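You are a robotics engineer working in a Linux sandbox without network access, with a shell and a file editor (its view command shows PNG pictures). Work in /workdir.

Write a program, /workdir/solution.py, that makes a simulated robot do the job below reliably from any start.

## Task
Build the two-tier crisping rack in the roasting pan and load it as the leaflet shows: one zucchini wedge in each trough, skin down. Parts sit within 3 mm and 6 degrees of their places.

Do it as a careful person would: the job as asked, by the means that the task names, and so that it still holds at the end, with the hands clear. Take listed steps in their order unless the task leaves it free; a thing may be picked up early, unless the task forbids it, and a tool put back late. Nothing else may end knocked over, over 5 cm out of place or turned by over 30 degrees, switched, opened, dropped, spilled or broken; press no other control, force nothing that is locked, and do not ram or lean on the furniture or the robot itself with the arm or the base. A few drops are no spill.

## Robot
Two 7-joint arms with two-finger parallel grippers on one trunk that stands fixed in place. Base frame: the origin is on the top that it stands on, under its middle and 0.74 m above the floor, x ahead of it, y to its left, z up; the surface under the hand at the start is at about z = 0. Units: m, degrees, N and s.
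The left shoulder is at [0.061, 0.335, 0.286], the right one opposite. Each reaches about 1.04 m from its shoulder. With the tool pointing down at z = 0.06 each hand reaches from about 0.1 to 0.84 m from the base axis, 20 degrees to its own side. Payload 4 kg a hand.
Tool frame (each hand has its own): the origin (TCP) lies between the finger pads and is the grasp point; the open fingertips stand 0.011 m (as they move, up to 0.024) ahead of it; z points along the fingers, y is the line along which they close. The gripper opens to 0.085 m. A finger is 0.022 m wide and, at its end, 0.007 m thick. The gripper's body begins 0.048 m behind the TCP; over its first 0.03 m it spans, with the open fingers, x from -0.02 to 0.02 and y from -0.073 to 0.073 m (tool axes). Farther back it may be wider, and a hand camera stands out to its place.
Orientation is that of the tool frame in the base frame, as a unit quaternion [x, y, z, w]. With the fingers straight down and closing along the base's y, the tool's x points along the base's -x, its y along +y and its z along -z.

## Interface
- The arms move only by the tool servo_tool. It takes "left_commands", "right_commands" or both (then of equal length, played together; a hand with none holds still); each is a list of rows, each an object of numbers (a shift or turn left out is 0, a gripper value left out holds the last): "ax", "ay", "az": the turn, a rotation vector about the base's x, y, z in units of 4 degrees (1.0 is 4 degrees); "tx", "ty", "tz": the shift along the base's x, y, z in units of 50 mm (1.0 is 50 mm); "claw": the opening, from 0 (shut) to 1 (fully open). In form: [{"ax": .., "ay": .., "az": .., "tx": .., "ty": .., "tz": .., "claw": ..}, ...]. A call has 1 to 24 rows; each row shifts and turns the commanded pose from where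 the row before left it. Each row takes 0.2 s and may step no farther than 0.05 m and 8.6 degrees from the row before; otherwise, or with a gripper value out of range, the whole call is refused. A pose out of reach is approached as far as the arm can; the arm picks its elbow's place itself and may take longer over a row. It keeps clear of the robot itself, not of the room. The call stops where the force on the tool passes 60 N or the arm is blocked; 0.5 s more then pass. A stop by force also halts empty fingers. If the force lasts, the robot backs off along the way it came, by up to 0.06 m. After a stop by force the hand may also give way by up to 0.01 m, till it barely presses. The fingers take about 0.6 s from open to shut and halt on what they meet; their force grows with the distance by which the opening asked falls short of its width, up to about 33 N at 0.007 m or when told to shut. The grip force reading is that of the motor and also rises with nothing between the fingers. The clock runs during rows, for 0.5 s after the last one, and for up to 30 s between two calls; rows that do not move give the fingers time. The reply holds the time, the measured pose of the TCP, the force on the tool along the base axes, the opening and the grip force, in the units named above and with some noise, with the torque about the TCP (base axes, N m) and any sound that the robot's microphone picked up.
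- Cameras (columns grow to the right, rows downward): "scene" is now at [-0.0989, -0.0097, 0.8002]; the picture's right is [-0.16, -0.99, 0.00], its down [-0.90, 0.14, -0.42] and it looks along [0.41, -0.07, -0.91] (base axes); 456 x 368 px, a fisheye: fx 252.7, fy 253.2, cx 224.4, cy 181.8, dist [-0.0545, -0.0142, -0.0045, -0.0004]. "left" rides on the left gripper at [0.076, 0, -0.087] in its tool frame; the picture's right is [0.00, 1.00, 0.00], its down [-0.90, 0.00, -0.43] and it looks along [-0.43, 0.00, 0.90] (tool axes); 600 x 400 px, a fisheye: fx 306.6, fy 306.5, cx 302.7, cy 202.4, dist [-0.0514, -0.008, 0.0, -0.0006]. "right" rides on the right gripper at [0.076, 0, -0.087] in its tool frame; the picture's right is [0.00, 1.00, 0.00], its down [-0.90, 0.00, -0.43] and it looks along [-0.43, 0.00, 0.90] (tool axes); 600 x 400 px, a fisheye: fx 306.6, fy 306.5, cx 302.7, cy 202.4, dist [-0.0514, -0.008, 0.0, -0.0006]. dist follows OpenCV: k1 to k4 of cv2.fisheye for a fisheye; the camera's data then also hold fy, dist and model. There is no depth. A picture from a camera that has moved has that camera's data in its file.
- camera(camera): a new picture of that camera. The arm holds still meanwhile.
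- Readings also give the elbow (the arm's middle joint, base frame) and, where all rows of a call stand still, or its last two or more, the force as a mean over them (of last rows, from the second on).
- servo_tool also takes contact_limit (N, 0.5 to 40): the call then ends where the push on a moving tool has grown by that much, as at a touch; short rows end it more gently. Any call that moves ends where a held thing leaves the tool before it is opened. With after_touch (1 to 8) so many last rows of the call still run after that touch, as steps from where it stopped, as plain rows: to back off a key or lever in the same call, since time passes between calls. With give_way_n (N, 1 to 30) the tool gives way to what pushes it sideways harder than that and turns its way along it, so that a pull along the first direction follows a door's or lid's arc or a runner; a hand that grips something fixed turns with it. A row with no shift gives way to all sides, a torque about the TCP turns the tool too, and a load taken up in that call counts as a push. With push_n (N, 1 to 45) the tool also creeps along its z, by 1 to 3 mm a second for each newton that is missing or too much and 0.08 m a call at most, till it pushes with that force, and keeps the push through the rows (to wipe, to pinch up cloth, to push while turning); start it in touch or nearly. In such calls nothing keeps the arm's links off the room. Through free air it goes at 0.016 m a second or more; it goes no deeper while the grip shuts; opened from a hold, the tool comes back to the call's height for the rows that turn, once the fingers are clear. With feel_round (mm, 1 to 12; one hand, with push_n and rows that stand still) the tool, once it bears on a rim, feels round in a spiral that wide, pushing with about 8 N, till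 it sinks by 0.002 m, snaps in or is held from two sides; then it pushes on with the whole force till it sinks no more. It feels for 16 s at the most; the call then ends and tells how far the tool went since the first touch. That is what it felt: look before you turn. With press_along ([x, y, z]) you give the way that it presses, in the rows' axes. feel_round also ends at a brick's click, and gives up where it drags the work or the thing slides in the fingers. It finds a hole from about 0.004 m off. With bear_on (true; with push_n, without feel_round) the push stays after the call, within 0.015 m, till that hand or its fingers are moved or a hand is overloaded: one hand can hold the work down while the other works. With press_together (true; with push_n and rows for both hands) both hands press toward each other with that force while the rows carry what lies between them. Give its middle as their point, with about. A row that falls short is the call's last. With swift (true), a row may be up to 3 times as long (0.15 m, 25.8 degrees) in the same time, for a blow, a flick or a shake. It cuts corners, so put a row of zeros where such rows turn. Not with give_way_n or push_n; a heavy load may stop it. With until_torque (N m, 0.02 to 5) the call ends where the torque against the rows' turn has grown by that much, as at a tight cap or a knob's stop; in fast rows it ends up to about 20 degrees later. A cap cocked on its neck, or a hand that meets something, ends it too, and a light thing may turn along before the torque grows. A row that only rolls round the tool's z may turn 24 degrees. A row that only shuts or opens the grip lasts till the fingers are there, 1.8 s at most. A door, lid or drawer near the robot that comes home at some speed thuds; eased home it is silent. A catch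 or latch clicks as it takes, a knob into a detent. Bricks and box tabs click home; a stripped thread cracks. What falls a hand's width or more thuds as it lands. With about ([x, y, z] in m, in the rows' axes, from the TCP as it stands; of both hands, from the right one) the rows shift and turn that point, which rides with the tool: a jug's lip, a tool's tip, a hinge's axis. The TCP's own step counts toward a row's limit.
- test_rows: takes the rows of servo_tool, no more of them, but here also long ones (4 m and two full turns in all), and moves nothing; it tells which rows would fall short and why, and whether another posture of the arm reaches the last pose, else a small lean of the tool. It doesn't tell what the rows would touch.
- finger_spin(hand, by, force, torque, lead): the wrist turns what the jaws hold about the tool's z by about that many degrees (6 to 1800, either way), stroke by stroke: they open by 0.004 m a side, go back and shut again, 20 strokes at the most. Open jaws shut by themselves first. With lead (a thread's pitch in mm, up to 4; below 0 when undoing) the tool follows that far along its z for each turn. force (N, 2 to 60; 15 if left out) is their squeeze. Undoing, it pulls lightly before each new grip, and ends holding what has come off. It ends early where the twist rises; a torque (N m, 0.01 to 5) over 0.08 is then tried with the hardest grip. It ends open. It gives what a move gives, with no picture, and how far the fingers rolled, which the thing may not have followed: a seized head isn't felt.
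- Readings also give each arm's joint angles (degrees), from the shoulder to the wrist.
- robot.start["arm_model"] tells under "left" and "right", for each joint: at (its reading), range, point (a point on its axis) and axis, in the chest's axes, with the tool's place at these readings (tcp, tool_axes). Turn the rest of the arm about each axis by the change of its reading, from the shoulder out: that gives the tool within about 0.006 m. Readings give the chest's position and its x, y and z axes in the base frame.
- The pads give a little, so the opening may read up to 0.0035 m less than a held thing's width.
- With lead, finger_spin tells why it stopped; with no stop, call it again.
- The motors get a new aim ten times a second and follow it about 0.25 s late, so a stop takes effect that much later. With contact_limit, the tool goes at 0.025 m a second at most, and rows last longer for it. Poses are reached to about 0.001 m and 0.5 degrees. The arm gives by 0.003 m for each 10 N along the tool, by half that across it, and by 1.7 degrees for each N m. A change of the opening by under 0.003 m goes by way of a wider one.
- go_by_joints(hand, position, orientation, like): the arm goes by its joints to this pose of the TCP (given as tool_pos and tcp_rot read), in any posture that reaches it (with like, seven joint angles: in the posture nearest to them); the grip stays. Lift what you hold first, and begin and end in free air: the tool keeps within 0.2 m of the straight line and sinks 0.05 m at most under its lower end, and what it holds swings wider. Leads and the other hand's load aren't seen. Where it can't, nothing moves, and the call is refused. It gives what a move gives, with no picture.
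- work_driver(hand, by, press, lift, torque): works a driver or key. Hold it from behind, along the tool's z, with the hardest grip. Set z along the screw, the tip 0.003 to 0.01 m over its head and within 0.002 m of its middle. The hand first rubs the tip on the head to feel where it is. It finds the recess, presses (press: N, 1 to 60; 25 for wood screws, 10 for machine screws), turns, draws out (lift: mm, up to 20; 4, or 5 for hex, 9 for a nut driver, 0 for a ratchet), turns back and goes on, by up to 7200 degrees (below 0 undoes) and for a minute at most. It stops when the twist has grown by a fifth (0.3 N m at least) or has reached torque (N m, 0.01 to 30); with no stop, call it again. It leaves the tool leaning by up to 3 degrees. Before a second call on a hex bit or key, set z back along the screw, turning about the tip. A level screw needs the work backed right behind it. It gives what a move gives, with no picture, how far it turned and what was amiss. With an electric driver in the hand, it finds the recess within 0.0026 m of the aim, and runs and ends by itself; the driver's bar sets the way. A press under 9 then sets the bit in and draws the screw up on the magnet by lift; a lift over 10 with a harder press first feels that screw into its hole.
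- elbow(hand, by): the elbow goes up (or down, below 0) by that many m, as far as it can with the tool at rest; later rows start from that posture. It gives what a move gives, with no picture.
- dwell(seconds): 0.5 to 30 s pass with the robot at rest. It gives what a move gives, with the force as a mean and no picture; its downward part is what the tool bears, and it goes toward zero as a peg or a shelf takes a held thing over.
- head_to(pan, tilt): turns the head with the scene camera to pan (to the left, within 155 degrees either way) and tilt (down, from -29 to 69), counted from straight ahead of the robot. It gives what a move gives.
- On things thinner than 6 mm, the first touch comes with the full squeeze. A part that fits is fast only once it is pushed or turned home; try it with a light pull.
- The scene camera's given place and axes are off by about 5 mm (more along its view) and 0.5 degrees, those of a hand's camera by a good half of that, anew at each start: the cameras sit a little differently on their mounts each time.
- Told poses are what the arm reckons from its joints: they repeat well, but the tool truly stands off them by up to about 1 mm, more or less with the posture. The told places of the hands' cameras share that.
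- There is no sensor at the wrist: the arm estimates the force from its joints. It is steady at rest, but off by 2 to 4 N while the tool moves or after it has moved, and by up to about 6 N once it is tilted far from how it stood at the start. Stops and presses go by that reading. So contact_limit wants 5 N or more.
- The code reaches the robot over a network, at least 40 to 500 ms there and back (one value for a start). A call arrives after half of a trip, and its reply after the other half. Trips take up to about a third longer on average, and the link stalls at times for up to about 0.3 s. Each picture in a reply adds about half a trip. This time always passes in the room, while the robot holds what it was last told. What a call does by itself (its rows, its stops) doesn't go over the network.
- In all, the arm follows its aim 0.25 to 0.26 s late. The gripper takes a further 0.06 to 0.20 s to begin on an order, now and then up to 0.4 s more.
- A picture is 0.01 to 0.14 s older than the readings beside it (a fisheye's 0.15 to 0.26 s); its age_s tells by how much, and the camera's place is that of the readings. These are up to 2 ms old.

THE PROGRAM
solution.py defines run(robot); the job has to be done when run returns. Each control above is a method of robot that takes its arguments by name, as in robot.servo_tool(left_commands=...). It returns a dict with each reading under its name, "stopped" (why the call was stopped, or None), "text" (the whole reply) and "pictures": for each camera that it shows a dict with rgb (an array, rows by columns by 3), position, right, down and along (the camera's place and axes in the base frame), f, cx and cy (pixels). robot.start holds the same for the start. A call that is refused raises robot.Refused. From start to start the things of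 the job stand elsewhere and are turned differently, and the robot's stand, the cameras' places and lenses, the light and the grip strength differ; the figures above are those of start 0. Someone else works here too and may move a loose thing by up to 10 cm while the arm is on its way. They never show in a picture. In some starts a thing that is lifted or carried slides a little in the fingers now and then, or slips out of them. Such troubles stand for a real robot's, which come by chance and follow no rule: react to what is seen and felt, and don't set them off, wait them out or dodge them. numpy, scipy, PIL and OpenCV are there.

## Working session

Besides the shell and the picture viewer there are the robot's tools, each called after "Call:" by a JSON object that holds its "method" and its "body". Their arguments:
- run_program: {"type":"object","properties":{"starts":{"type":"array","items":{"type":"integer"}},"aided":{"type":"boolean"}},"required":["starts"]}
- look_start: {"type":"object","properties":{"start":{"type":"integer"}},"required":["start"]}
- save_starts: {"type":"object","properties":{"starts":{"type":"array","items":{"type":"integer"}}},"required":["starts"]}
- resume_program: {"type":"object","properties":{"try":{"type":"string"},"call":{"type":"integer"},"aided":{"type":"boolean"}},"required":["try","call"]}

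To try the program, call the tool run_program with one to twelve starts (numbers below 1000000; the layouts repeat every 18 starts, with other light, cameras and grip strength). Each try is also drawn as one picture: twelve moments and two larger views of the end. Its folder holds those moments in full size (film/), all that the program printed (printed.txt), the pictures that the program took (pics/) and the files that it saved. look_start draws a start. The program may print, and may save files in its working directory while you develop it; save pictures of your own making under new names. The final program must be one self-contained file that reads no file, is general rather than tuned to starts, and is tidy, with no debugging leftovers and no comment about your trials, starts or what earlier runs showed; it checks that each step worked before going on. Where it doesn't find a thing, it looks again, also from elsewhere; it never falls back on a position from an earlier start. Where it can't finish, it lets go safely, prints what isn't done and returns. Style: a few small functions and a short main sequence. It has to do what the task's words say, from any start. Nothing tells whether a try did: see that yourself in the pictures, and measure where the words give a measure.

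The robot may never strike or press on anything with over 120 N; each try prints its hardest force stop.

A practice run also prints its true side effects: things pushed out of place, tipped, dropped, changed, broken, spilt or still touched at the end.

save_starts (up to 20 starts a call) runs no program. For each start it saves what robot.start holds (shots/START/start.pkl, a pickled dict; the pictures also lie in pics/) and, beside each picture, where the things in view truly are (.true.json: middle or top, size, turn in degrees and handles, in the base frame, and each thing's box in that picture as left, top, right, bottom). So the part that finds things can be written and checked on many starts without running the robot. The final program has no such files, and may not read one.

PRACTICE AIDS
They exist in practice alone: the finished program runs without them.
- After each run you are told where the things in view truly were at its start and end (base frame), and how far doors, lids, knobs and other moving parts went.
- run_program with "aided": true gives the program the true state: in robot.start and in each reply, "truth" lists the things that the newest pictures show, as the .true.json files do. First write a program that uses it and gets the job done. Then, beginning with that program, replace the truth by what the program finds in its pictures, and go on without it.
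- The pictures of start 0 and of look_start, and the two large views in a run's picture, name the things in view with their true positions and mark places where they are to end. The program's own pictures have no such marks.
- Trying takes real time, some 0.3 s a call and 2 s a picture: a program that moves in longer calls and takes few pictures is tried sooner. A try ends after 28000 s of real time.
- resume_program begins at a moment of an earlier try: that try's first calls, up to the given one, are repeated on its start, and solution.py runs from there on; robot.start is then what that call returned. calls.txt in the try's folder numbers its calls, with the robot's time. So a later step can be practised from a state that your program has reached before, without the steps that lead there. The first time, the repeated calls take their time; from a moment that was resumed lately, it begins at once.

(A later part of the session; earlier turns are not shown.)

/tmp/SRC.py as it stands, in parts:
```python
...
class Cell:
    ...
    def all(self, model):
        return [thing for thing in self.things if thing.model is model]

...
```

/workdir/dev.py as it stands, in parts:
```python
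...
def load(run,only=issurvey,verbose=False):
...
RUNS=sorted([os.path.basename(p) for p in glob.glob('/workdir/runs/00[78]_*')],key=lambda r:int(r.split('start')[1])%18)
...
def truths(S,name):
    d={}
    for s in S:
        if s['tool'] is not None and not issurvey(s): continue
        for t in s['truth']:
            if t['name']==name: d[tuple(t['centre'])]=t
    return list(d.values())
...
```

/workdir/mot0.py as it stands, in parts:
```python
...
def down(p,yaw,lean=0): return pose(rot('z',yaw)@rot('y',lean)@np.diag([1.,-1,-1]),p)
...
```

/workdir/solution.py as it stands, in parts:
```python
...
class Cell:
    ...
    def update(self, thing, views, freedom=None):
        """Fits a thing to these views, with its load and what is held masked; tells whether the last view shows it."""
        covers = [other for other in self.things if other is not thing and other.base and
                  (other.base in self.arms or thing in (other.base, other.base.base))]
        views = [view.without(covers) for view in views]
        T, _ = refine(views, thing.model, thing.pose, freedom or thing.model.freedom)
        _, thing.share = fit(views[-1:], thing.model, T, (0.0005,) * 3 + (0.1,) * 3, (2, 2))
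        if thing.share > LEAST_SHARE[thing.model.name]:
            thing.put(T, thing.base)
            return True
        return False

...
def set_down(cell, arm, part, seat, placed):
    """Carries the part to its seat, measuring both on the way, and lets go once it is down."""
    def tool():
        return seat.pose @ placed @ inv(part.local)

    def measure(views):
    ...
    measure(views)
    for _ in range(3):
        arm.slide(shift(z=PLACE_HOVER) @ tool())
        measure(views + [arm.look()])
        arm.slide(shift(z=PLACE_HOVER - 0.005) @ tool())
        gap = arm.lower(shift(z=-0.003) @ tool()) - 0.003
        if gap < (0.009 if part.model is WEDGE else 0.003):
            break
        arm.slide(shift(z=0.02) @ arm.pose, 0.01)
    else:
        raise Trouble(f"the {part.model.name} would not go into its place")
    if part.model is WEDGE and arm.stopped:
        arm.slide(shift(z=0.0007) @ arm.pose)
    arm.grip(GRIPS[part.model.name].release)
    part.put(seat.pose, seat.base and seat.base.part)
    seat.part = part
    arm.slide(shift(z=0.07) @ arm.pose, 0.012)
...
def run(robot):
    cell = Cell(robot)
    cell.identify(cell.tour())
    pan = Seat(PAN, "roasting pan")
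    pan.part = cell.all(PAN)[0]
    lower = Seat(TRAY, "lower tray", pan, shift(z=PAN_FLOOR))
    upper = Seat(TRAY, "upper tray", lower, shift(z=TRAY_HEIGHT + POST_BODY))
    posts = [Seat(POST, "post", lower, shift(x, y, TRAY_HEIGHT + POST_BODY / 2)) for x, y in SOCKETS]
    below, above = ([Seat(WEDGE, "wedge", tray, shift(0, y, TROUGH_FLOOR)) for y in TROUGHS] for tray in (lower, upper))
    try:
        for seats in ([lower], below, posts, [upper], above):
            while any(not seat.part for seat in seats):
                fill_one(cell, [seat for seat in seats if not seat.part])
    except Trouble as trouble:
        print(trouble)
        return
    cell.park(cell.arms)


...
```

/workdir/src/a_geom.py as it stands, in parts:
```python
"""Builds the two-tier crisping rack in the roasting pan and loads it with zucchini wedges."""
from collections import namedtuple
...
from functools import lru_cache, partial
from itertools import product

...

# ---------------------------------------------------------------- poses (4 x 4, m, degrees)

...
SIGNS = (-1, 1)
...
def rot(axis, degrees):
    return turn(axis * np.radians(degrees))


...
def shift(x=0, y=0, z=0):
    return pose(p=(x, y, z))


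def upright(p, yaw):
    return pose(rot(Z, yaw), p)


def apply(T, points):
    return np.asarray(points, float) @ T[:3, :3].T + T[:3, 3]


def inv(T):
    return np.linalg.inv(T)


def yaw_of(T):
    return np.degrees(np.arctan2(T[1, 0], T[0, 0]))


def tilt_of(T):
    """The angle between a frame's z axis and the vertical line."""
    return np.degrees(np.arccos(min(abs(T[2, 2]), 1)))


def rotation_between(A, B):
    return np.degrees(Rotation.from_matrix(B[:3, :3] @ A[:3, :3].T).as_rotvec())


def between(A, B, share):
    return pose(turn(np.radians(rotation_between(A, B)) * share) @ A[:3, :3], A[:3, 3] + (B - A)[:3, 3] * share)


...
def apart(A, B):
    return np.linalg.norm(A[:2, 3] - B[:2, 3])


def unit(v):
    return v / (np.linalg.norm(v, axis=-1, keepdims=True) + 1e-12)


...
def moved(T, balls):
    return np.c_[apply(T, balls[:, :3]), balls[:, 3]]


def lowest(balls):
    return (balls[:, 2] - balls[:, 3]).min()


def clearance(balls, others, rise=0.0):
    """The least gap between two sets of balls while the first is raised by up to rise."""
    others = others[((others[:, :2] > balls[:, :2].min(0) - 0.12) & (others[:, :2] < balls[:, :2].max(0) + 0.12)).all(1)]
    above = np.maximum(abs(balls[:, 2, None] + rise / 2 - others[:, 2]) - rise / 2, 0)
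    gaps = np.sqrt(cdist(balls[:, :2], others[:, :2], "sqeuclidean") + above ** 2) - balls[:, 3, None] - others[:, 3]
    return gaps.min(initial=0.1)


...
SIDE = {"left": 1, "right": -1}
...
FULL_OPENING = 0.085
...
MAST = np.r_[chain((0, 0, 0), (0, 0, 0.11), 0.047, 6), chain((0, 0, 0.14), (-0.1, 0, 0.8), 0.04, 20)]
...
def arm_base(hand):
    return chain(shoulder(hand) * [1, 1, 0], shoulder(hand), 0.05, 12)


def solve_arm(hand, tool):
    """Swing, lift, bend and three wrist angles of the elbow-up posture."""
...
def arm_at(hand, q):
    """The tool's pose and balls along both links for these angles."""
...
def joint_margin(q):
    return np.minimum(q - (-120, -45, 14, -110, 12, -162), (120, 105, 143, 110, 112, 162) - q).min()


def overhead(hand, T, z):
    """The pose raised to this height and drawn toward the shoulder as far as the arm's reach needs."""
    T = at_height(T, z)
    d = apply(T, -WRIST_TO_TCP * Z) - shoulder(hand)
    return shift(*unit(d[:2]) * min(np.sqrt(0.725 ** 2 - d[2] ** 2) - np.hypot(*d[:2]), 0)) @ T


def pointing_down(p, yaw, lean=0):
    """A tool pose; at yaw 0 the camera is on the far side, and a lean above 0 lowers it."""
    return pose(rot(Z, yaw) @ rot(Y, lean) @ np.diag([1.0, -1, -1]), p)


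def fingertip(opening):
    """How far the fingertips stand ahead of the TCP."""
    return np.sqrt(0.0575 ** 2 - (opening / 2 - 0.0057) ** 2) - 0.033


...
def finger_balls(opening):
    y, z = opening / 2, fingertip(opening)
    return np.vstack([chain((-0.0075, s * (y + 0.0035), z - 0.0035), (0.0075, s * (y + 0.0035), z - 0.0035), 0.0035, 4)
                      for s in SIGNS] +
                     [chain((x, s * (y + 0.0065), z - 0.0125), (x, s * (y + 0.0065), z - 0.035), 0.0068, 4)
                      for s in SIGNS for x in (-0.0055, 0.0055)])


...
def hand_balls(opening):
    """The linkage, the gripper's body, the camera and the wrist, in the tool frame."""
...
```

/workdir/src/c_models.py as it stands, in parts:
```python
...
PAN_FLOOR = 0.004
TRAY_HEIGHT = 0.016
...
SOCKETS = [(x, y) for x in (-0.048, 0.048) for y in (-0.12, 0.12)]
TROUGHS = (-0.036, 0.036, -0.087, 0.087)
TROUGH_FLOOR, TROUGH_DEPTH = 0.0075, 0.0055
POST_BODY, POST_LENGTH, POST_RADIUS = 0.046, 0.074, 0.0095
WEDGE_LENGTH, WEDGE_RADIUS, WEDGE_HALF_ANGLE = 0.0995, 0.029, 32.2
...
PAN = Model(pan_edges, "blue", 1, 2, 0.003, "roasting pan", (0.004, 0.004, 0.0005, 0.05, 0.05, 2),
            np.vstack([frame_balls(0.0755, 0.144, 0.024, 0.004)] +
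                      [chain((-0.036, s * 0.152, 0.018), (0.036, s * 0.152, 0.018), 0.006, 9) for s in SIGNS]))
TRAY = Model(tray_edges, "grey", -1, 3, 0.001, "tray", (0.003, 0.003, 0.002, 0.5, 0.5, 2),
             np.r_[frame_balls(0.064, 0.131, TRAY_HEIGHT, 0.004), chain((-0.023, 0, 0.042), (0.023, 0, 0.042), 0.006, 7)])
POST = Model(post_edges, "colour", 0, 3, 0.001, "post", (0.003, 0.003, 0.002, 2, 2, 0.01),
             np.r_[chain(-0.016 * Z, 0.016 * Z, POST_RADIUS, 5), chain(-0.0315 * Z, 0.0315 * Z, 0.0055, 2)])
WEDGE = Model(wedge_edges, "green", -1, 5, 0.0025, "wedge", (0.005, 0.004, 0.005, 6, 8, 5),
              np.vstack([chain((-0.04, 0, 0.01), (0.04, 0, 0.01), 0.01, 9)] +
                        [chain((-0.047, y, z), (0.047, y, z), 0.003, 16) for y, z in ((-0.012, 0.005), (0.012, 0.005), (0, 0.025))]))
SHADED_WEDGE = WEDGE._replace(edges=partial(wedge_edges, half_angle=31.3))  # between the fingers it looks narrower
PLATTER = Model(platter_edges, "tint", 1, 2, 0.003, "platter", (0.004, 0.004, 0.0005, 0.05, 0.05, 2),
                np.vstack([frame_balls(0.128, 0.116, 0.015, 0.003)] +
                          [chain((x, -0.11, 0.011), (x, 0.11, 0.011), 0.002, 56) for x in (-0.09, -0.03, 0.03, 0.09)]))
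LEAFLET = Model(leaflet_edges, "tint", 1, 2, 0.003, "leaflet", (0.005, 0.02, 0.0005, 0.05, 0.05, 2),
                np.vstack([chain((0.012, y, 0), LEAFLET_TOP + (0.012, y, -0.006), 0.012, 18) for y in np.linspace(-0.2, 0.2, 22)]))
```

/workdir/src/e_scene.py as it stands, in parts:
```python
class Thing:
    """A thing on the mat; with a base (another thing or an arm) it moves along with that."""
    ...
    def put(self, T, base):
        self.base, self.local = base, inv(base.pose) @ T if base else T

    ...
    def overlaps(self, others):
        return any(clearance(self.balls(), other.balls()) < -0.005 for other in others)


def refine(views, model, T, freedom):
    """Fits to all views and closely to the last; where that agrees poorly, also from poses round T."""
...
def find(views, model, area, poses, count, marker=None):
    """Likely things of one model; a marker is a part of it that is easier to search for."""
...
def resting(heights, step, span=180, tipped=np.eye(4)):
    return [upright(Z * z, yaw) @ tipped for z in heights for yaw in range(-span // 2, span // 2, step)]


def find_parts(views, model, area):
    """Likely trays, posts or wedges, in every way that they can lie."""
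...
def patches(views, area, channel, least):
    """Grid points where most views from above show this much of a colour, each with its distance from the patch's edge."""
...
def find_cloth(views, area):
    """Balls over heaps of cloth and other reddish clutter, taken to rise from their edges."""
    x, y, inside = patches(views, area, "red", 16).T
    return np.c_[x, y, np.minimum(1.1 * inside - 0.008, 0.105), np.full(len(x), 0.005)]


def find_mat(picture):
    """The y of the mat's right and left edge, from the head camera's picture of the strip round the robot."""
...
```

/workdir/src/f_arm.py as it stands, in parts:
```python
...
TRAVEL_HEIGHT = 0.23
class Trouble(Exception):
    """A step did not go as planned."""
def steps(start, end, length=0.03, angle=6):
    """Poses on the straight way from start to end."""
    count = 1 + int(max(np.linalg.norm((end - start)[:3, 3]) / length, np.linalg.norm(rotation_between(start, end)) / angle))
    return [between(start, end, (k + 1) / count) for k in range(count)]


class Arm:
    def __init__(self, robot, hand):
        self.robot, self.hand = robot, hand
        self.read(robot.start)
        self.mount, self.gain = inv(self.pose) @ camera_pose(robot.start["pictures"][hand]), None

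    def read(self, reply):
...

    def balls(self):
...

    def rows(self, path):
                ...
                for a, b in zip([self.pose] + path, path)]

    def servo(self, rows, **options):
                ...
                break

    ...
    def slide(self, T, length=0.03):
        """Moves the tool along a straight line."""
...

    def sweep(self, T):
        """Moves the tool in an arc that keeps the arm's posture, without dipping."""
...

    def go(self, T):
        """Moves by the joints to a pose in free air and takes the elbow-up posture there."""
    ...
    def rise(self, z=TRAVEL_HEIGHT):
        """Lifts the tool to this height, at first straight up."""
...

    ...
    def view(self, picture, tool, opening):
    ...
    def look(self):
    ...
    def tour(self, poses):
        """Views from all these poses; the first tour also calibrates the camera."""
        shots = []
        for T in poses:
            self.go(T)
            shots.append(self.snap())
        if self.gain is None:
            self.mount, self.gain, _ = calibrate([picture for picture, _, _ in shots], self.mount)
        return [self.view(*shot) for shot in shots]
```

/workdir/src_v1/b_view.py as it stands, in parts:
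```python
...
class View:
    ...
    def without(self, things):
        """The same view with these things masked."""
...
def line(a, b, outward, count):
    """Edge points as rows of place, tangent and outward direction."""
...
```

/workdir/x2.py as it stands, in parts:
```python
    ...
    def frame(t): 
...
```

```bash
cd /workdir && cat > src/g_plan.py <<'E'


# ---------------------------------------------------------------- choosing hand, part and grip

Grip = namedtuple("Grip", "width opening squeeze release hover")
Move = namedtuple("Move", "cost arm part turned grasp seat placed")
Shove = namedtuple("Shove", "cost arm part grip grasp way")

GRIPS = {"tray": Grip(0.012, 0.022, 0, 0.018, 0.05),
         "post": Grip(0.019, 0.028, 0, 0.027, 0.07),
         "wedge": Grip(0.031, 0.036, 0.0262, 0.033, 0.055)}
NO_MOVE = Move(np.inf, *[None] * 6)


def fixed_grip(opening):
    return Grip(opening, opening, opening, opening, 0.055)


def cheapest(options):
    return min(options, key=lambda option: option[0])


def symmetries(model):
    """The turns that leave a part as it is."""
    if model is POST:
        return [pose(rot(X, flip) @ rot(Z, yaw)) for flip in (0, 180) for yaw in range(0, 360, 30)]
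    return [pose(rot(Z, yaw)) for yaw in (0, 180)]


def tips_at(point, width, lean, deeper):
    """The tool pose whose fingertips reach this much deeper than the point."""
    return pointing_down(point, 0, lean) @ shift(z=deeper - fingertip(width))


def down_to(depth, lean):
    """How deep leaning fingertips go for their lower corners to reach this depth."""
    return (depth - 0.01 * abs(np.sin(np.radians(lean)))) / np.cos(np.radians(lean))


def grasps(model):
    """Tool poses in the part's frame, each with a cost for being less than ideal."""
    width = GRIPS[model.name].width
    if model is TRAY:
        return [(tips_at((0, 0, 0.036), width, lean, 0.012), (lean / 25) ** 2) for lean in (0, -10, 10, -20, 20)]
    if model is WEDGE:
        return [(tips_at((x, 0, 0), width, lean, down_to(0, lean)), (x / 0.04) ** 2 + (x / 0.035) ** 4 + (lean / 14) ** 2)
                for x in np.arange(-0.04, 0.041, 0.01) for lean in (0, -7, 7, -14, 14, -21, 21)]
    return ([(tips_at((0, 0, 0.003), width, lean, 0.015), (lean / 45) ** 2) for lean in (0, -15, 15, -30, 30)] +
            [(tips_at((0, 0, 0), width, s * (90 - lean), down_to(0.0075, lean)), 1.5) for s in SIGNS for lean in (45, 32, 0)])


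def wedge_touches(x, z, opening):
    """Tool poses that bring the fingertips to this point over a wedge's middle line."""
    return [upright((x, 0, z), yaw) @ tips_at((0, 0, 0), opening, lean, down_to(0, lean))
            for yaw in (0, 180) for lean in ((0, -10, 10, -20, 20, -30, 30) if x == 0 else (0,))]


def squared(thing):
    """A part's pose as it rests: not under the table, and a post upright or with its y axis level."""
    T = shift(z=max(0, -0.001 - lowest(thing.balls()))) @ thing.pose
    if thing.model is POST and tilt_of(T) < 30:
        return upright(T[:3, 3], 0)
    if thing.model is POST:
        across = unit(np.cross(Z, T[:3, 2]))
        return pose(np.c_[np.cross(across, T[:3, 2]), across, T[:3, 2]], T[:3, 3])
    return T


def effort(cell, arm, tool, opening, obstacles, slack=0.0):
    """A cost for bringing the tool down to this pose, infinite where it can't be done."""
    if tool[2, 2] > -0.45:
        return np.inf
    q = solve_arm(arm.hand, tool)
    margin = min(joint_margin(q), joint_margin(solve_arm(arm.hand, shift(z=0.06) @ tool))) + 700 * slack
    if margin < 0:
        return np.inf
    fingers, hand = moved(tool, finger_balls(opening)), moved(tool, hand_balls(opening))
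    links = arm_at(arm.hand, q)[1]
    body = np.r_[hand, links]
    finger_gap = clearance(fingers, obstacles, 0.1) + slack
    body_gap = slack + min(clearance(body, obstacles, 0.1), clearance(hand, np.r_[arm_base(arm.hand), links[:7]]),
                           lowest(hand) - 0.02, (body[:, 1] - body[:, 3]).min() - cell.right_edge - 0.01)
    if finger_gap < -0.001 or body_gap < 0.001 or lowest(fingers) < -0.005:
        return np.inf
    return (3 * np.exp(-finger_gap / 0.002) + 3 * np.exp(-body_gap / 0.008) + 2 * np.exp(-margin / 5) +
            0.3 * (q[5] / 160) ** 2 + 0.3 * (tilt_of(tool) / 45) ** 2)


def best_pick(cell, arm, part, grasp, obstacles, like):
    """The cost and the part's turned pose for the easiest way to take it with this grasp."""
    options = [(np.inf, None)]
    for T in (squared(part) @ S for S in symmetries(part.model)):
        tool = T @ grasp
        change = 0 if like is None else angle_between(like, tool)
        if change < 35:
            failures = sum(apart(tool, failed) < 0.012 and angle_between(tool, failed) < 25 for failed in cell.failed_picks)
            cost = effort(cell, arm, tool, GRIPS[part.model.name].opening, obstacles, 0 if like is None else 0.001)
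            options.append((cost + 2 * failures + change / 30, T))
    return cheapest(options)


def best_place(cell, arm, seats, grasp, obstacles, slack=0.0):
    """The cost, the seat and the part's turn for the easiest way to set it down with this grasp."""
    model = seats[0].model
    return cheapest((effort(cell, arm, seat.tool(S @ grasp), GRIPS[model.name].release, obstacles, slack) + 0.01 * k, seat, S)
                    for k, seat in enumerate(seats) for S in symmetries(model))


def plan(cell, arms, parts, seats, like=None):
    """The easiest move of one of these parts to one of these seats; with like, the tool is turned about like that."""
    best = NO_MOVE
    for arm in arms:
        round_seats = cell.obstacles(arm, parts if len(parts) == 1 else [])
        round_parts = [cell.obstacles(arm, [part]) for part in parts]
        for grasp, penalty in sorted(grasps(seats[0].model), key=lambda option: option[1]):
            if penalty < best.cost:
                place_cost, seat, placed = best_place(cell, arm, seats, grasp, round_seats)
                for part, obstacles in zip(parts, round_parts):
                    if penalty + place_cost < best.cost:
                        pick_cost, turned = best_pick(cell, arm, part, grasp, obstacles, like)
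                        if penalty + place_cost + pick_cost < best.cost:
                            best = Move(penalty + place_cost + pick_cost, arm, part, turned, grasp, seat, placed)
    return best


def plan_detour(cell, part, seats):
    """A move to a bare spot of the mat; with seats, to one from which the part can then be brought there."""
    for spot in cell.bare_spots(part):
        move = plan(cell, cell.arms, [part], [spot])
        if move.arm and (not seats or plan(cell, cell.arms, [Thing(part.model, spot.pose)], seats).cost < 6):
            return move
    return NO_MOVE


def plan_shove(cell, part, grip, tools, way):
    """The easiest way to slide a part where it lies; the tool poses and the way are in the part's frame."""
    start = squared(part)
    return cheapest(Shove(sum(effort(cell, arm, T @ tool, grip.opening, obstacles) for T in (start, start @ way)) / 4,
                          arm, part, grip, tool, way)
                    for arm in cell.arms for obstacles in [cell.obstacles(arm, [part])] for tool in tools)


def plan_freeing(cell, part, seats):
    """The best small sideways shove of a hemmed-in wedge, with the cost of then taking it included."""
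    start, local, options = squared(part), part.local, [NO_MOVE]
    others = np.vstack([cell.cloth] + [thing.balls() for thing in cell.things if thing is not part])
    least = min(clearance(moved(start, WEDGE.balls), others), 0.002) - 0.0005
    for y, yaw in product((-0.03, -0.019, -0.012, -0.006, 0.006, 0.012, 0.019, 0.03), (0, -12, 12)):
        way = upright((0, y, 0), yaw)
        if all(clearance(moved(T, WEDGE.balls), others) > least for T in steps(start, start @ way, 0.005)):
            shove = plan_shove(cell, part, fixed_grip(0.016), wedge_touches(0, 0.014, 0.016), way)
            part.local = start @ way
            then = plan(cell, cell.arms, [part], seats[:1])
            part.local = local
            options.append(shove._replace(cost=1 + shove.cost + 20 * abs(y) + abs(yaw) / 25 + then.cost))
    return cheapest(options)


def plan_next(cell, seats):
    """What to do next toward filling these seats; a part that has strayed into the pan goes first."""
    model = seats[0].model
    strays = [part for part in cell.loose() if cell.over_pan(part)]
    parts = [max(strays, key=lambda part: part.pose[2, 3])] if strays else [p for p in cell.loose() if p.model is model]
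    if not parts:
        raise Trouble(f"no loose {model.name} was found")
    if len(strays) > 1 or parts[0].model is not model:
        return plan_detour(cell, parts[0], None)
    options = [plan(cell, cell.arms, parts, seats)]
    if model is WEDGE and options[0].cost > 4.5:
        options += [plan_freeing(cell, part, seats) for part in parts]
    if cheapest(options).cost == np.inf:
        options += [plan_detour(cell, part, seats) for part in parts]
    return cheapest(options)


def plan_correction(cell, seat):
    """A shove that brings a seated tray or wedge nearer to its place, where one can."""
    way = inv(seat.error())
    x, y, z = way[:3, 3]
    if seat.model is TRAY and abs(z) < 0.003:
        tools = [S @ grasps(TRAY)[0][0] for S in symmetries(TRAY)]
        return plan_shove(cell, seat.part, GRIPS["tray"], tools, upright((x, y, 0), yaw_of(way)))
    if seat.model is WEDGE and abs(x) > 0.0015:
        behind = wedge_touches(-np.sign(x) * (WEDGE_LENGTH / 2 + 0.015), 0.016, 0)
        return plan_shove(cell, seat.part, fixed_grip(0), behind, shift(x + np.sign(x) * 0.004))
    if seat.model is WEDGE:
        return plan_shove(cell, seat.part, fixed_grip(0.023), [way @ tool for tool in wedge_touches(0, 0.009, 0.023)], np.eye(4))
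    return NO_MOVE
E
cat > src/h_cell.py <<'E'


# ---------------------------------------------------------------- what is known of the mat

class Seat:
    """The place of one part, given in the frame of the part in another seat; the part comes in rolled by roll."""

    def __init__(self, model, name, base=None, offset=np.eye(4), roll=0):
        self.model, self.name, self.base, self.offset, self.roll = model, name, base, offset, roll
        self.part, self.corrections = None, 0

    @property
    def pose(self):
        return self.base.part.pose @ self.offset if self.base else self.offset

    def tool(self, grasp, height=0.0):
        """The tool's pose this far before it sets down a part held with this grasp."""
        rolled = self.pose @ pose(rot(X, self.roll))
        T = rolled @ grasp
        if self.model is WEDGE and self.base:
            T = shift(z=max(0, self.pose[2, 3] + TROUGH_DEPTH - lowest(moved(T, finger_balls(0.031))))) @ T
        return shift(*(rolled @ inv(self.pose))[:3, 2] * height) @ T

    def error(self, part=None):
        """A part's pose in the frame of its place, which is turned the same way round."""
        return min((S @ inv(self.pose) @ (part or self.part).pose for S in symmetries(self.model)), key=lambda T: -T.trace())

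    def misfit(self, part=None):
        """How far a part is off, as a share of the 3 mm and 6 degrees allowed."""
        off = self.error(part)
        return max(np.linalg.norm(off[:3, 3]) / 0.003, (tilt_of(off) if self.model is POST else angle_between(np.eye(4), off)) / 6)

    def take(self, part, T):
        part.put(T, self.base and self.base.part)
        self.part = part


def rack_stages(pan):
    """The seats in the order of the leaflet; wedges beside a tray's handle come in leaning away from it."""
    lower = Seat(TRAY, "lower tray", pan, shift(z=PAN_FLOOR))
    upper = Seat(TRAY, "upper tray", lower, shift(z=TRAY_HEIGHT + POST_BODY))
    posts = [Seat(POST, "post", lower, shift(x, y, TRAY_HEIGHT + POST_BODY / 2)) for x, y in SOCKETS]
    below, above = ([Seat(WEDGE, f"wedge on the {tray.name}", tray, shift(0, y, TROUGH_FLOOR), -5 * np.sign(y) * (abs(y) < 0.05))
                     for y in TROUGHS] for tray in (lower, upper))
    return [[lower], below, posts, [upper], above]


LEAST_SHARE = {"tray": 0.33, "post": 0.45, "wedge": 0.4, "roasting pan": 0.3, "platter": 0.3}


class Cell:
    def __init__(self, robot):
        self.arms = [Arm(robot, hand) for hand in SIDE]
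        robot.head_to(pan=0, tilt=68)
        self.right_edge, self.left_edge = find_mat(robot.camera(camera="scene")["pictures"]["scene"])
        root = Seat(PAN, "roasting pan")
        self.pan = root.part = Thing(PAN, np.eye(4))
        self.stages = rack_stages(root)
        self.seats = sum(self.stages, [])
        self.things, self.cloth, self.bare = [], np.zeros((0, 4)), np.zeros((0, 3))
        self.failed_picks, self.doubts, self.tours = [], [], 0

    def parking(self, arm):
        return pointing_down((0.27, np.clip(0.6 * SIDE[arm.hand], self.right_edge + 0.17, self.left_edge), 0.33), 0)

    def park(self, but=None):
        for arm in sorted(self.arms, key=lambda arm: -SIDE[arm.hand] * arm.pose[1, 3]):
            if arm is not but and not np.allclose(arm.pose, self.parking(arm), atol=0.02):
                arm.rise()
                arm.go(self.parking(arm))

    def obstacles(self, arm, but):
        other, = [other for other in self.arms if other is not arm]
        parked = self.parking(other)
        return np.vstack([MAST, self.cloth, arm_base(other.hand), moved(parked, hand_balls(FULL_OPENING)),
                          arm_at(other.hand, solve_arm(other.hand, parked))[1]] +
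                         [thing.balls() for thing in self.things if thing not in but])

    def loose(self):
        return [thing for thing in self.things if thing.model.name in GRIPS and not thing.base]

    def over_pan(self, part):
        return (abs(apply(inv(self.pan.pose), part.balls()[:, :3])[:, :2]) < (0.068, 0.137)).all(1).any()

    def next_seats(self):
        """The empty seats of the first stage that isn't complete."""
        return next(filter(None, ([seat for seat in stage if not seat.part] for stage in self.stages)), [])

    def top_seats(self):
        """The topmost tray's seat and the filled seats on it."""
        trays = [seat for seat in self.seats if seat.model is TRAY and seat.part][-1:]
        return trays + [seat for seat in self.seats if seat.part and seat.base in trays]

    def vacate(self, seat):
        for above in self.seats:
            if above.base is seat and above.part:
                self.vacate(above)
        seat.part.put(seat.part.pose, None)
        seat.part = None

    def bare_spots(self, part):
        """Some seats on the bare mat with room for this part, nearest first."""
        roomy = self.bare[self.bare[:, 2] > 0.025, :2]
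        others = np.vstack([thing.balls() for thing in self.things if thing is not part])
        ways = resting([0], 30) if part.model is not POST else [shift(z=0.037)] + resting([POST_RADIUS], 30, 180, pose(rot(Y, 90)))
        spots = (shift(*xy) @ way for xy in sorted(roomy[::13], key=lambda xy: np.hypot(*(xy - part.pose[:2, 3]))) for way in ways)
        return islice((Seat(part.model, "spare spot", None, T) for T in spots for balls in [moved(T, part.model.balls)]
                       if cdist(balls[:, :2], roomy).min(1).max() < 0.008 and clearance(balls, others) > 0.025), 60)

    def update(self, thing, views, freedom=None):
        """Fits a thing to these views, with its load and what is held masked; tells whether the last view shows it."""
        covers = [other for other in self.things if other is not thing and other.base and
                  (other.base in self.arms or thing in (other.base, other.base.base))]
        model = SHADED_WEDGE if thing.model is WEDGE and thing.base in self.arms else thing.model
        T, thing.share = refine([view.without(covers) for view in views], model, thing.pose, freedom or model.freedom)
        if thing.share > LEAST_SHARE[model.name]:
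            thing.put(T, thing.base)
        return thing.share > LEAST_SHARE[model.name]

    def tour(self):
        """Views of the whole mat from both hand cameras, from other places than the last time."""
        views, ys = [], np.linspace(self.right_edge + 0.2, self.left_edge - 0.2, 8 + self.tours % 3)
        self.tours += 1
        for arm in self.arms:
            self.park(but=arm)
            s = SIDE[arm.hand]
            own = sorted(ys[s * ys > -0.05], key=lambda y: -s * y)
            spots = [(0.26, y, 0.25) for y in own] + [(0.43, y - s * 0.07, 0.25) for y in own[::-1]]
            views += arm.tour([pointing_down(spot, -90 * s) for spot in spots])
        return views

    def merit(self, part):
        """How well a found part agrees with the pictures, less for an unlikely pose or where a closer look saw none."""
        doubts = sum(apart(part.pose, T) < 0.015 for T in self.doubts)
        return part.share - 0.1 * doubts - 0.15 * (part.model is WEDGE and tilt_of(part.pose) > 35)

    def identify(self, views):
        """Finds the pan and all loose parts anew; seated parts stay with the pan."""
        area = [(0.03, self.right_edge + 0.02), (0.6, self.left_edge - 0.02)]
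        pan, platter, leaflet = (find(views, model, area, resting([0], 3, span), 1)[0]
                                 for model, span in ((PAN, 180), (PLATTER, 180), (LEAFLET, 90)))
        if pan.share < LEAST_SHARE[PAN.name]:
            raise Trouble("the roasting pan was not found")
        self.pan.put(min((pan.pose @ S for S in symmetries(PAN)), key=partial(angle_between, self.pan.pose)), None)
        self.things = [self.pan, platter, leaflet] + [seat.part for seat in self.seats if seat.part]
        self.cloth, self.bare = find_cloth(views, area), patches(views, area, "blue", 10)
        for model in (TRAY, WEDGE, POST):
            for part in sorted(find_parts(views, model, area), key=self.merit, reverse=True):
                x, y, _ = apply(inv(leaflet.pose), part.pose[:3, 3])
                missing = sum(thing.model is model for thing in self.things) < sum(seat.model is model for seat in self.seats)
                printed = x > -0.005 and abs(y) < 0.23
                if missing and not printed and self.merit(part) > LEAST_SHARE[model.name] and not part.overlaps(self.things):
                    self.things.append(part)

    def survey(self):
        """Looks over the whole mat; a part that lies close to an empty seat counts as seated."""
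        self.identify(self.tour())
        for seat, part in product(self.seats, self.loose()):
            if seat.base.part and not seat.part and part.model is seat.model and seat.misfit(part) < 3.5:
                seat.take(part, part.pose)
E
cat > src/i_job.py <<'E'


# ---------------------------------------------------------------- moving one part

IN_HAND = {"tray": (0.003, 0.0005, 0.003, 1, 3, 0.4), "post": (0.003, 0.0005, 0.003, 1, 3, 0.01),
           "wedge": (0.003, 0.0005, 0.003, 2.5, 3, 0.4)}
SEATED = {"tray": (0.002, 0.002, 0.0007, 0.3, 0.3, 1), "post": (0.001, 0.001, 0.001, 2, 2, 0.01),
          "wedge": (0.003, 0.001, 0.0007, 5, 1, 2)}
CARRY_HEIGHT = 0.135
PLACE_HOVER = 0.04


def find_again(cell, part, views):
    if not cell.update(part, views):
        cell.doubts.append(part.pose)
        raise Trouble(f"the {part.model.name} is not where it was")


def approach(cell, arm, part, grip, aim):
    """Comes to hover over a part and measures it on the way; aim() tells where the tool is to go."""
    cell.park(but=arm)
    arm.rise()
    arm.go(overhead(arm.hand, shift(z=grip.hover) @ aim() @ shift(z=-0.08), TRAVEL_HEIGHT))
    arm.grip(FULL_OPENING)
    views = [arm.look()]
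    for thing in cell.things:
        reach = {PLATTER.name: 0.2, WEDGE.name: 0.11, POST.name: 0.11}.get(thing.model.name, 0)
        if thing is not part and not thing.base and apart(thing.pose, part.pose) < reach:
            cell.update(thing, views)
    find_again(cell, part, views)
    arm.grip(grip.opening)
    arm.slide(shift(z=grip.hover) @ aim())
    find_again(cell, part, views + [arm.look()])
    tool = aim()
    arm.slide(shift(z=grip.hover - 0.005) @ tool)
    return tool


def check_held(cell, arm, part, views=()):
    name = part.model.name
    if abs(arm.opening - GRIPS[name].width) > 0.003 or (views and not cell.update(part, views, IN_HAND[name])):
        raise Trouble(f"the {name} slipped in the fingers")


def pick_up(cell, move):
    """Takes the part, choosing the grip anew with each closer look; returns the move as it then stands."""
    arm, part, grip = move.arm, move.part, GRIPS[move.part.model.name]

    def aim():
        nonlocal move
        move = plan(cell, [arm], [part], [move.seat], move.turned @ move.grasp)
        if not move.arm:
            raise Trouble(f"there is no room to take the {part.model.name}")
        return move.turned @ move.grasp

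    tool = approach(cell, arm, part, grip, aim)
    cell.failed_picks.append(tool)
    if arm.lower(tool, 0.002) > 0.003:
        raise Trouble(f"the fingers landed on something beside the {part.model.name}")
    arm.grip(grip.squeeze)
    check_held(cell, arm, part)
    part.put(move.turned, arm)
    arm.rise(CARRY_HEIGHT + arm.pose[2, 3] - lowest(part.balls()))
    check_held(cell, arm, part)
    cell.failed_picks.pop()
    return move


def carry(arm, part, tool):
    """Brings a held part to high above the tool pose and a little behind it, where the camera sees past it."""
    height = CARRY_HEIGHT + tool[2, 3] - lowest(moved(tool @ part.local, part.model.balls))
    arm.rise(height)
    arm.sweep(overhead(arm.hand, tool @ shift(x=-0.04), height))


def set_down(cell, move):
    """Carries the part to its seat, measuring both on the way, and lets go once it is down."""
    arm, part, seat = move.arm, move.part, move.seat
    guide = seat.base and (cell.pan if seat.model is TRAY else seat.base.part)

    def tool(height=0.0):
        return seat.tool(move.placed @ inv(part.local), height)

    def measure(views):
        check_held(cell, arm, part, views[-1:])
        if guide and not cell.update(guide, views):
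            raise Trouble(f"the {guide.model.name} is not where it was")
        if effort(cell, arm, tool(), GRIPS[part.model.name].release, cell.obstacles(arm, [part]), 0.003) == np.inf:
            raise Trouble(f"the {part.model.name} has slid too far in the fingers")

    carry(arm, part, tool())
    views = [arm.look()]
    measure(views)
    for _ in range(3):
        arm.slide(tool(PLACE_HOVER))
        measure(views + [arm.look()])
        arm.slide(tool(PLACE_HOVER - 0.005))
        if arm.lower(tool(), 0 if part.model is WEDGE else 0.003) < 0.003:
            break
        arm.slide(shift(z=0.02) @ arm.pose, 0.01)
    else:
        raise Trouble(f"the {part.model.name} would not go into its place")
    arm.grip(GRIPS[part.model.name].release)
    seat.take(part, seat.pose)
    arm.slide(tool(0.07) if False else shift(*(seat.tool(np.eye(4), 0.07) - seat.tool(np.eye(4)))[:3, 3]) @ arm.pose, 0.012)


def check_seated(cell, seat, views):
    if not cell.update(seat.part, views, SEATED[seat.model.name]):
        cell.vacate(seat)
        raise Trouble(f"the {seat.name} is not in its place")


def transfer(cell, move):
    move = pick_up(cell, move)
    set_down(cell, move)
    if move.seat.base:
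        move.arm.grip(FULL_OPENING)
        views = [move.arm.look()]
        if move.seat.model is not TRAY:
            cell.update(move.seat.base.part, views)
        check_seated(cell, move.seat, views)


def push(cell, shove):
    """Slides a part where it lies, by its handle, astride its ridge or from behind."""
    arm, part, grip = shove.arm, shove.part, shove.grip
    tool = approach(cell, arm, part, grip, lambda: squared(part) @ shove.grasp)
    start = squared(part)
    if arm.lower(tool, 0.001) > 0.005:
        raise Trouble(f"the fingers landed on something beside the {part.model.name}")
    if arm.stopped:
        arm.slide(shift(z=0.0015) @ arm.pose)
    arm.grip(grip.squeeze)
    end = shift(z=arm.pose[2, 3] - tool[2, 3]) @ start @ shove.way @ shove.grasp
    arm.servo(arm.rows(steps(arm.pose, end, 0.002, 2)), contact_limit=10)
    arm.grip(grip.release)
    part.put(start @ shove.way, part.base)
    arm.slide(shift(z=0.07) @ arm.pose, 0.012)
    arm.grip(FULL_OPENING)
    find_again(cell, part, [arm.look()])


def let_go(cell):
    """Puts what a hand still holds back where it was taken from and lifts both hands clear."""
    for arm in cell.arms:
        for part in [thing for thing in cell.things if thing.base is arm and abs(arm.opening - GRIPS[thing.model.name].width) < 0.005]:
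            tool = part.before @ inv(part.local)
            if effort(cell, arm, tool, GRIPS[part.model.name].release, cell.obstacles(arm, [part]), 0.003) == np.inf:
                tool = part.taken
            carry(arm, part, tool)
            arm.slide(shift(z=0.06) @ tool)
            arm.lower(tool, 0.003)
        arm.grip(min(arm.opening + 0.006, FULL_OPENING))
        cell.things = [thing for thing in cell.things if thing.base is not arm]
        arm.rise()


# ---------------------------------------------------------------- the job

MOST_SETBACKS, MOST_MOVES, MOST_CORRECTIONS = 12, 36, 3
GOOD_FIT = 0.6


def inspect(cell):
    """Measures the pan, the topmost tray and its load from above."""
    seats = cell.top_seats()
    ways = [[seats[0].pose @ pointing_down((0, y, 0.16), yaw) for y in (-0.05, 0.05)] for yaw in (0, 180)]
    _, arm, tools = cheapest((sum(effort(cell, arm, T, FULL_OPENING, cell.obstacles(arm, [])) for T in tools) +
                              apart(arm.pose, tools[0]), arm, tools) for arm in cell.arms for tools in ways)
    cell.park(but=arm)
    arm.rise()
    arm.grip(FULL_OPENING)
    arm.go(overhead(arm.hand, tools[0], TRAVEL_HEIGHT))
    views = []
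    for T in tools:
        arm.slide(T)
        views.append(arm.look())
    find_again(cell, cell.pan, views)
    for seat in seats:
        check_seated(cell, seat, sorted(views, key=lambda view: -apart(view.camera, seat.pose)))


def straighten(cell):
    """Corrects the seated parts that are in view till all sit well; one that can't be shoved is to be set anew."""
    while cell.top_seats():
        inspect(cell)
        poor = [seat for seat in cell.top_seats() if seat.misfit() > GOOD_FIT and seat.corrections < MOST_CORRECTIONS]
        if not poor:
            return
        seat = poor[0]
        seat.corrections += 1
        shove = plan_correction(cell, seat)
        if shove.cost < np.inf:
            push(cell, shove)
        elif not any(above.part for above in cell.seats if above.base is seat) and seat.model is not WEDGE:
            return cell.vacate(seat)


def build(cell):
    cell.survey()
    straighten(cell)
    for _ in range(MOST_MOVES):
        seats = cell.next_seats()
        if not seats:
            return
        step = plan_next(cell, seats)
        if step.cost == np.inf:
            raise Trouble(f"no {seats[0].model.name} can be taken")
        (push if isinstance(step, Shove) else transfer)(cell, step)
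        if all(seat.part for seat in seats):
            straighten(cell)
    raise Trouble("the rack is taking too many moves")


def attempt(step, cell):
    try:
        step(cell)
    except Trouble as trouble:
        print(f"Setback: {trouble}.")
        return False
    return True


def report(cell):
    undone = [f"a {seat.name} is {'out of place' if seat.part else 'missing'}" for seat in cell.seats
              if not seat.part or seat.misfit() > 1]
    print("Not done: " + "; ".join(undone) + "." if undone else "The rack is built and loaded.")


def run(robot):
    cell = Cell(robot)
    for _ in range(MOST_SETBACKS):
        if attempt(build, cell):
            break
        attempt(let_go, cell)
    attempt(Cell.park, cell)
    report(cell)
E
python3 - <<'E'
def sub(f,a,b):
    s=open(f).read(); assert s.count(a)==1,(f,a,s.count(a)); open(f,'w').write(s.replace(a,b))
sub('src/a_geom.py',"from itertools import product","from itertools import islice, product")
sub('src/a_geom.py','''def between(A''','''def angle_between(A, B):
    return np.degrees(np.arccos(np.clip(((A[:3, :3] * B[:3, :3]).sum() - 1) / 2, -1, 1)))


def between(A''')
sub('src/f_arm.py',"np.linalg.norm(rotation_between(start, end)) / angle","angle_between(start, end) / angle")
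sub('src/f_arm.py','''        shots = []
        for T in poses:
''','''        shots = []
        self.rise()
        self.grip(FULL_OPENING)
        for T in (T for T in poses if joint_margin(solve_arm(self.hand, T)) > 0):
''')
sub('src/f_arm.py',"        self.read(robot.start)\n","        self.read(robot.start)\n        self.taken = None  # the part in the fingers, the pose it had and the tool's pose then\n")
sub('src/h_cell.py','''    def tool(self, grasp, height=0.0):
        """The tool's pose this far before it sets down a part held with this grasp."""
        rolled = self.pose @ pose(rot(X, self.roll))
        T = rolled @ grasp
        if self.model is WEDGE and self.base:
            T = shift(z=max(0, self.pose[2, 3] + TROUGH_DEPTH - lowest(moved(T, finger_balls(0.031))))) @ T
        return shift(*(rolled @ inv(self.pose))[:3, 2] * height) @ T
''','''    def tool(self, grasp):
        """The tool's pose for setting down a part held with this grasp; fingertips stay just above a trough's flanks."""
        T = self.pose @ pose(rot(X, self.roll)) @ grasp
        if self.model is WEDGE and self.base:
            return shift(z=max(0, self.pose[2, 3] + TROUGH_DEPTH - lowest(moved(T, finger_balls(0.031))))) @ T
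        return T

    def above(self, T, height):
        """A pose moved back along the way in."""
        return shift(*rot(self.pose[:3, 0], self.roll) @ Z * height) @ T
''')
sub('src/i_job.py','''    def tool(height=0.0):
        return seat.tool(move.placed @ inv(part.local), height)
''','''    def tool():
        return seat.tool(move.placed @ inv(part.local))
''')
sub('src/i_job.py',"arm.slide(tool(PLACE_HOVER))","arm.slide(seat.above(tool(), PLACE_HOVER))")
sub('src/i_job.py',"arm.slide(tool(PLACE_HOVER - 0.005))","arm.slide(seat.above(tool(), PLACE_HOVER - 0.005))")
sub('src/i_job.py',"        arm.slide(shift(z=0.02) @ arm.pose, 0.01)","        arm.slide(seat.above(arm.pose, 0.02), 0.01)")
sub('src/i_job.py',"    arm.slide(tool(0.07) if False else shift(*(seat.tool(np.eye(4), 0.07) - seat.tool(np.eye(4)))[:3, 3]) @ arm.pose, 0.012)","    arm.taken = None\n    arm.slide(seat.above(arm.pose, 0.07), 0.012)")
sub('src/i_job.py',"    part.put(move.turned, arm)\n","    part.put(move.turned, arm)\n    arm.taken = part, move.turned, arm.pose\n")
s=open('src/i_job.py').read()
a=s.index('def let_go'); b=s.index('# ------',a)
s=s[:a]+'''def put_back(cell, arm, part, origin, tool):
    """Returns a held part to where it was taken from, the same way up if the hand has room for that."""
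    if effort(cell, arm, origin @ inv(part.local), GRIPS[part.model.name].release, cell.obstacles(arm, [part]), 0.003) < np.inf:
        tool = origin @ inv(part.local)
    carry(arm, part, tool)
    arm.slide(shift(z=0.06) @ tool)
    arm.lower(tool, 0.003)


def let_go(cell):
    """Empties both hands and lifts them clear."""
    for arm in cell.arms:
        if arm.taken and arm.opening > GRIPS[arm.taken[0].model.name].squeeze + 0.0015:
            put_back(cell, arm, *arm.taken)
        arm.grip(min(arm.opening + 0.006, FULL_OPENING))
        arm.taken, cell.things = None, [thing for thing in cell.things if thing.base is not arm]
        arm.rise()


'''+s[b:]
open('src/i_job.py','w').write(s)
E
cat > t17.py <<'E'
from dev import *
class FA:
    def __init__(s,h): s.hand=h
M={m.name:m for m in (PAN,TRAY,POST,WEDGE,PLATTER,LEAFLET)}
D=pickle.load(open('cells.pkl','rb'))
def mkcell(d):
    c=Cell.__new__(Cell); c.arms=[FA(h) for h in SIDE]; c.failed_picks=[]; c.right_edge,c.left_edge=d['e']; c.cloth=d['cloth']; c.things=[Thing(M[n],T) for n,T in d['things']]; c.bare=d['bare']
    root=Seat(PAN,'pan'); c.pan=root.part=c.things[0]; c.stages=rack_stages(root); c.seats=sum(c.stages,[]); return c
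if __name__=='__main__':
  for r,d in D.items():
    if len(sys.argv)>1 and str(int(r[-2:])%18) not in sys.argv[1:]: continue
    c=mkcell(d)
    o='%d y0 %.2f: '%(int(r[-2:])%18,c.pan.pose[1,3]); t0=time.time()
    while c.next_seats():
        try: m=plan_next(c,c.next_seats())
        except Trouble as e: o+=' '+str(e); break
        if m.cost==np.inf:
            o+=' FAIL%s'%[(p.pose[:3,3].round(3).tolist(),round(yaw_of(p.pose)),round(tilt_of(p.pose))) for p in c.loose()]; break
        if isinstance(m,Shove):
            o+=' [%.1f shove %.0f %.0f]'%(m.cost,m.way[1,3]*1000,yaw_of(m.way)); m.part.local=squared(m.part)@m.way; continue
        o+=' %s%s%.1f'%(m.part.model.name[0],m.arm.hand[0].upper(),m.cost)+('(%.0f,%.0f)'%(apply(m.grasp,Z*0.023)[0]*1000,tilt_of(m.grasp)) if m.cost>2 else '')+('' if m.seat.base else 'DETOUR')
        m.seat.take(m.part,m.seat.pose)
    print(o,'%.0fs'%(time.time()-t0),flush=True)
E
cat > t16.py <<'E'
from dev import *
class FA:
    def __init__(s,h): s.hand=h
def blank():
    c=Cell.__new__(Cell); c.arms=[FA(h) for h in SIDE]; c.failed_picks=[]; c.doubts=[]
    root=Seat(PAN,'pan'); c.pan=root.part=Thing(PAN,np.eye(4)); c.stages=rack_stages(root); c.seats=sum(c.stages,[]); return c
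def mk(r):
    V,S=load(r); c=blank()
    c.right_edge,c.left_edge=find_mat([s for s in S if s['cam']=='scene'][0]['pic']); c.identify(V)
    # true posts and trays
    c.things=[t for t in c.things if t.model not in (POST,TRAY)]
    for t in truths(S,'rack post'): c.things.append(Thing(POST,upright(t['centre'],t['yaw']+90)@pose(rot(Y,t['tilt']))))
    y0=truths(S,'trough tray')[0]['centre'][1]
    for x in (0.28,0.418): c.things.append(Thing(TRAY,shift(x,y0,0.012)))
    return dict(e=(c.right_edge,c.left_edge),cloth=c.cloth,bare=c.bare,things=[(t.model.name,t.pose) for t in c.things])
if __name__=='__main__': pickle.dump({r:mk(r) for r in RUNS},open('cells.pkl','wb'))
E
time python3 t16.py && (python3 t17.py 0 1 2 3 4 5 6 7 8 > /tmp/a & python3 t17.py 9 10 11 12 13 14 15 16 17 > /tmp/b; wait; cat /tmp/a /tmp/b)
```

```text
0 y0 -0.13:  tR0.3 wR0.5 wL0.6 wR2.6(0,0) wR2.9(20,7) pL0.2 pL0.2 pL0.2 pL1.1 tR0.5 wR0.7 wL0.8 wR3.0(-20,7) wR3.5(-20,7) 6s
1 y0 -0.03:  tR0.2 wR0.3 wL0.7 wL2.8(0,0) wL3.0(20,7) pL0.1 pL0.2 pL0.2 pR1.3 tL0.4 wR0.9 wR2.3(30,7) [4.3 shove 12 0] wL3.0(0,0) [6.4 shove 19 0] wL4.6(21,14) 33s
2 y0 -0.22:  tR0.6 wL0.7 wL0.7 wL2.9(0,0) wL3.1(-20,0) pR0.3 pR0.4 pR0.5 pL1.4 tR0.4 wL1.0 wR1.5 [5.1 shove 12 0] wR3.6(20,7) [5.5 shove 12 12] wL3.7(20,7) 27s
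3 y0 0.08:  tR0.1 wR0.3 wL0.4 wR2.7(0,0) wL2.9(-10,7) pL0.1 pL0.2 pL0.6 pR7.1(1,58) tL0.1 wL1.3 wL3.2(30,7) [5.4 shove 19 0] wL3.8(20,7) wL5.9(32,21) 33s
4 y0 0.27:  tR0.1 wL0.9 wL1.2 wL3.3(-10,7) wL3.5(20,7) pR0.1 pR0.2 pL0.4 pR0.7 tR0.2 wL1.9 wL2.0 wL4.0(11,14) wL5.0(21,14) 9s
5 y0 -0.02:  tR0.2 wL0.5 wR0.6 wR2.5(0,0) wL3.0(0,7) pL0.1 pL0.1 pR1.2 pR2.4(-7,30) tL0.4 wR0.6 wL0.9 wL4.1(-10,7) [7.1 shove 19 12] wL5.0(21,14) 18s
6 y0 -0.12:  tR0.3 wL0.4 wL0.6 wR2.8(-10,7) wL3.1(0,0) pL0.1 pL0.3 pL0.6 pR2.3(-7,30) tR0.5 wR0.6 wR0.9 wL4.0(20,7) wR4.5(10,7) 13s
7 y0 0.07:  tR0.1 wL0.6 wR0.6 wR3.1(10,7) wR3.1(10,0) pL0.2 pL0.3 pL0.8 pL1.4 tL0.1 wR1.8 [4.6 shove 12 0] wL1.1 wR7.1(28,21) [10.9 shove -6 -12] wL9.2(1,14) 37s
8 y0 0.27:  tR0.1 wL0.6 wL1.1 wL3.3(20,7) wL3.7(10,7) pR0.2 pR0.3 pL0.3 pR0.6 tR0.2 wL1.3 wL2.4(10,7) wL4.4(0,0) wL6.4(32,21) 8s
9 y0 -0.03:  tR0.2 wL0.4 wR0.5 wR2.7(0,0) wL3.0(0,0) pL0.2 pL0.1 pR0.6 pL0.4 tL0.5 wL0.9 wR1.2 wR3.7(-21,14) [4.1 shove 12 0] wR2.8(0,0) 18s
10 y0 0.28:  tR0.1 wL0.7 wL1.0 wL3.2(10,7) wL3.4(20,7) pR0.1 pL0.4 pL1.0 pL0.9 tR0.2 wL1.0 wL1.4 wL3.6(-10,7) wL3.8(30,7) 3s
11 y0 0.22:  tR0.1 wL0.8 wL1.2 wL2.8(0,0) wL3.4(10,7) pR0.2 pR0.2 pL0.4 pL1.1 tL0.3 wL1.1 wL1.5 wL4.1(10,7) wL6.0(32,21) 10s
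12 y0 0.07:  tR0.1 wR0.4 wL0.4 wL2.6(0,0) wR2.8(0,0) pR0.1 pL0.1 pL0.3 pR0.4 tL0.1 wL1.5 wL1.9 wL4.3(21,14) [5.7 shove 19 0] wL4.1(21,14) 10s
13 y0 -0.03:  tR0.2 wL0.4 wR0.5 wL2.6(0,0) wR2.7(10,0) pL0.1 pL0.2 pL0.5 pR1.6 tL0.5 wR0.6 wR0.8 wR3.5(20,0) [4.2 shove 19 0] wL2.8(0,0) 14s
14 y0 0.18:  tR0.1 wR0.5 wL0.9 wL2.8(0,0) wL3.9(31,14) pL0.2 pR0.2 pL0.3 pL0.5 tL0.2 wL2.7(-20,7) wL3.0(21,14) [4.7 shove 12 0] wL3.4(0,7) [6.2 shove -6 12] wL4.4(-10,7) 16s
15 y0 -0.23:  tR0.4 wL0.6 wL0.7 wL3.0(-10,7) wL3.0(10,7) pL0.1 pR0.3 pR0.4 pL0.8 tR0.3 wR1.5 wR1.8 wR4.0(40,7) wR5.0(10,7) 12s
16 y0 0.12:  tR0.1 wL0.5 wR0.6 wL2.8(0,0) wR2.9(0,0) pR0.1 pL0.2 pL0.2 pR0.4 tL0.2 wL0.8 wL1.2 wR3.2(-20,7) wR4.3(21,14) 5s
17 y0 -0.13:  tR0.3 wL0.5 wR0.6 wL2.7(0,0) wR2.8(0,0) pR0.3 pR0.4 pR0.6 pL1.3 tR0.5 wR0.7 wL0.7 wR4.2(11,14) wL4.3(30,7) 8s
real	3m40.280s
user	3m22.929s
sys	0m4.766s
```

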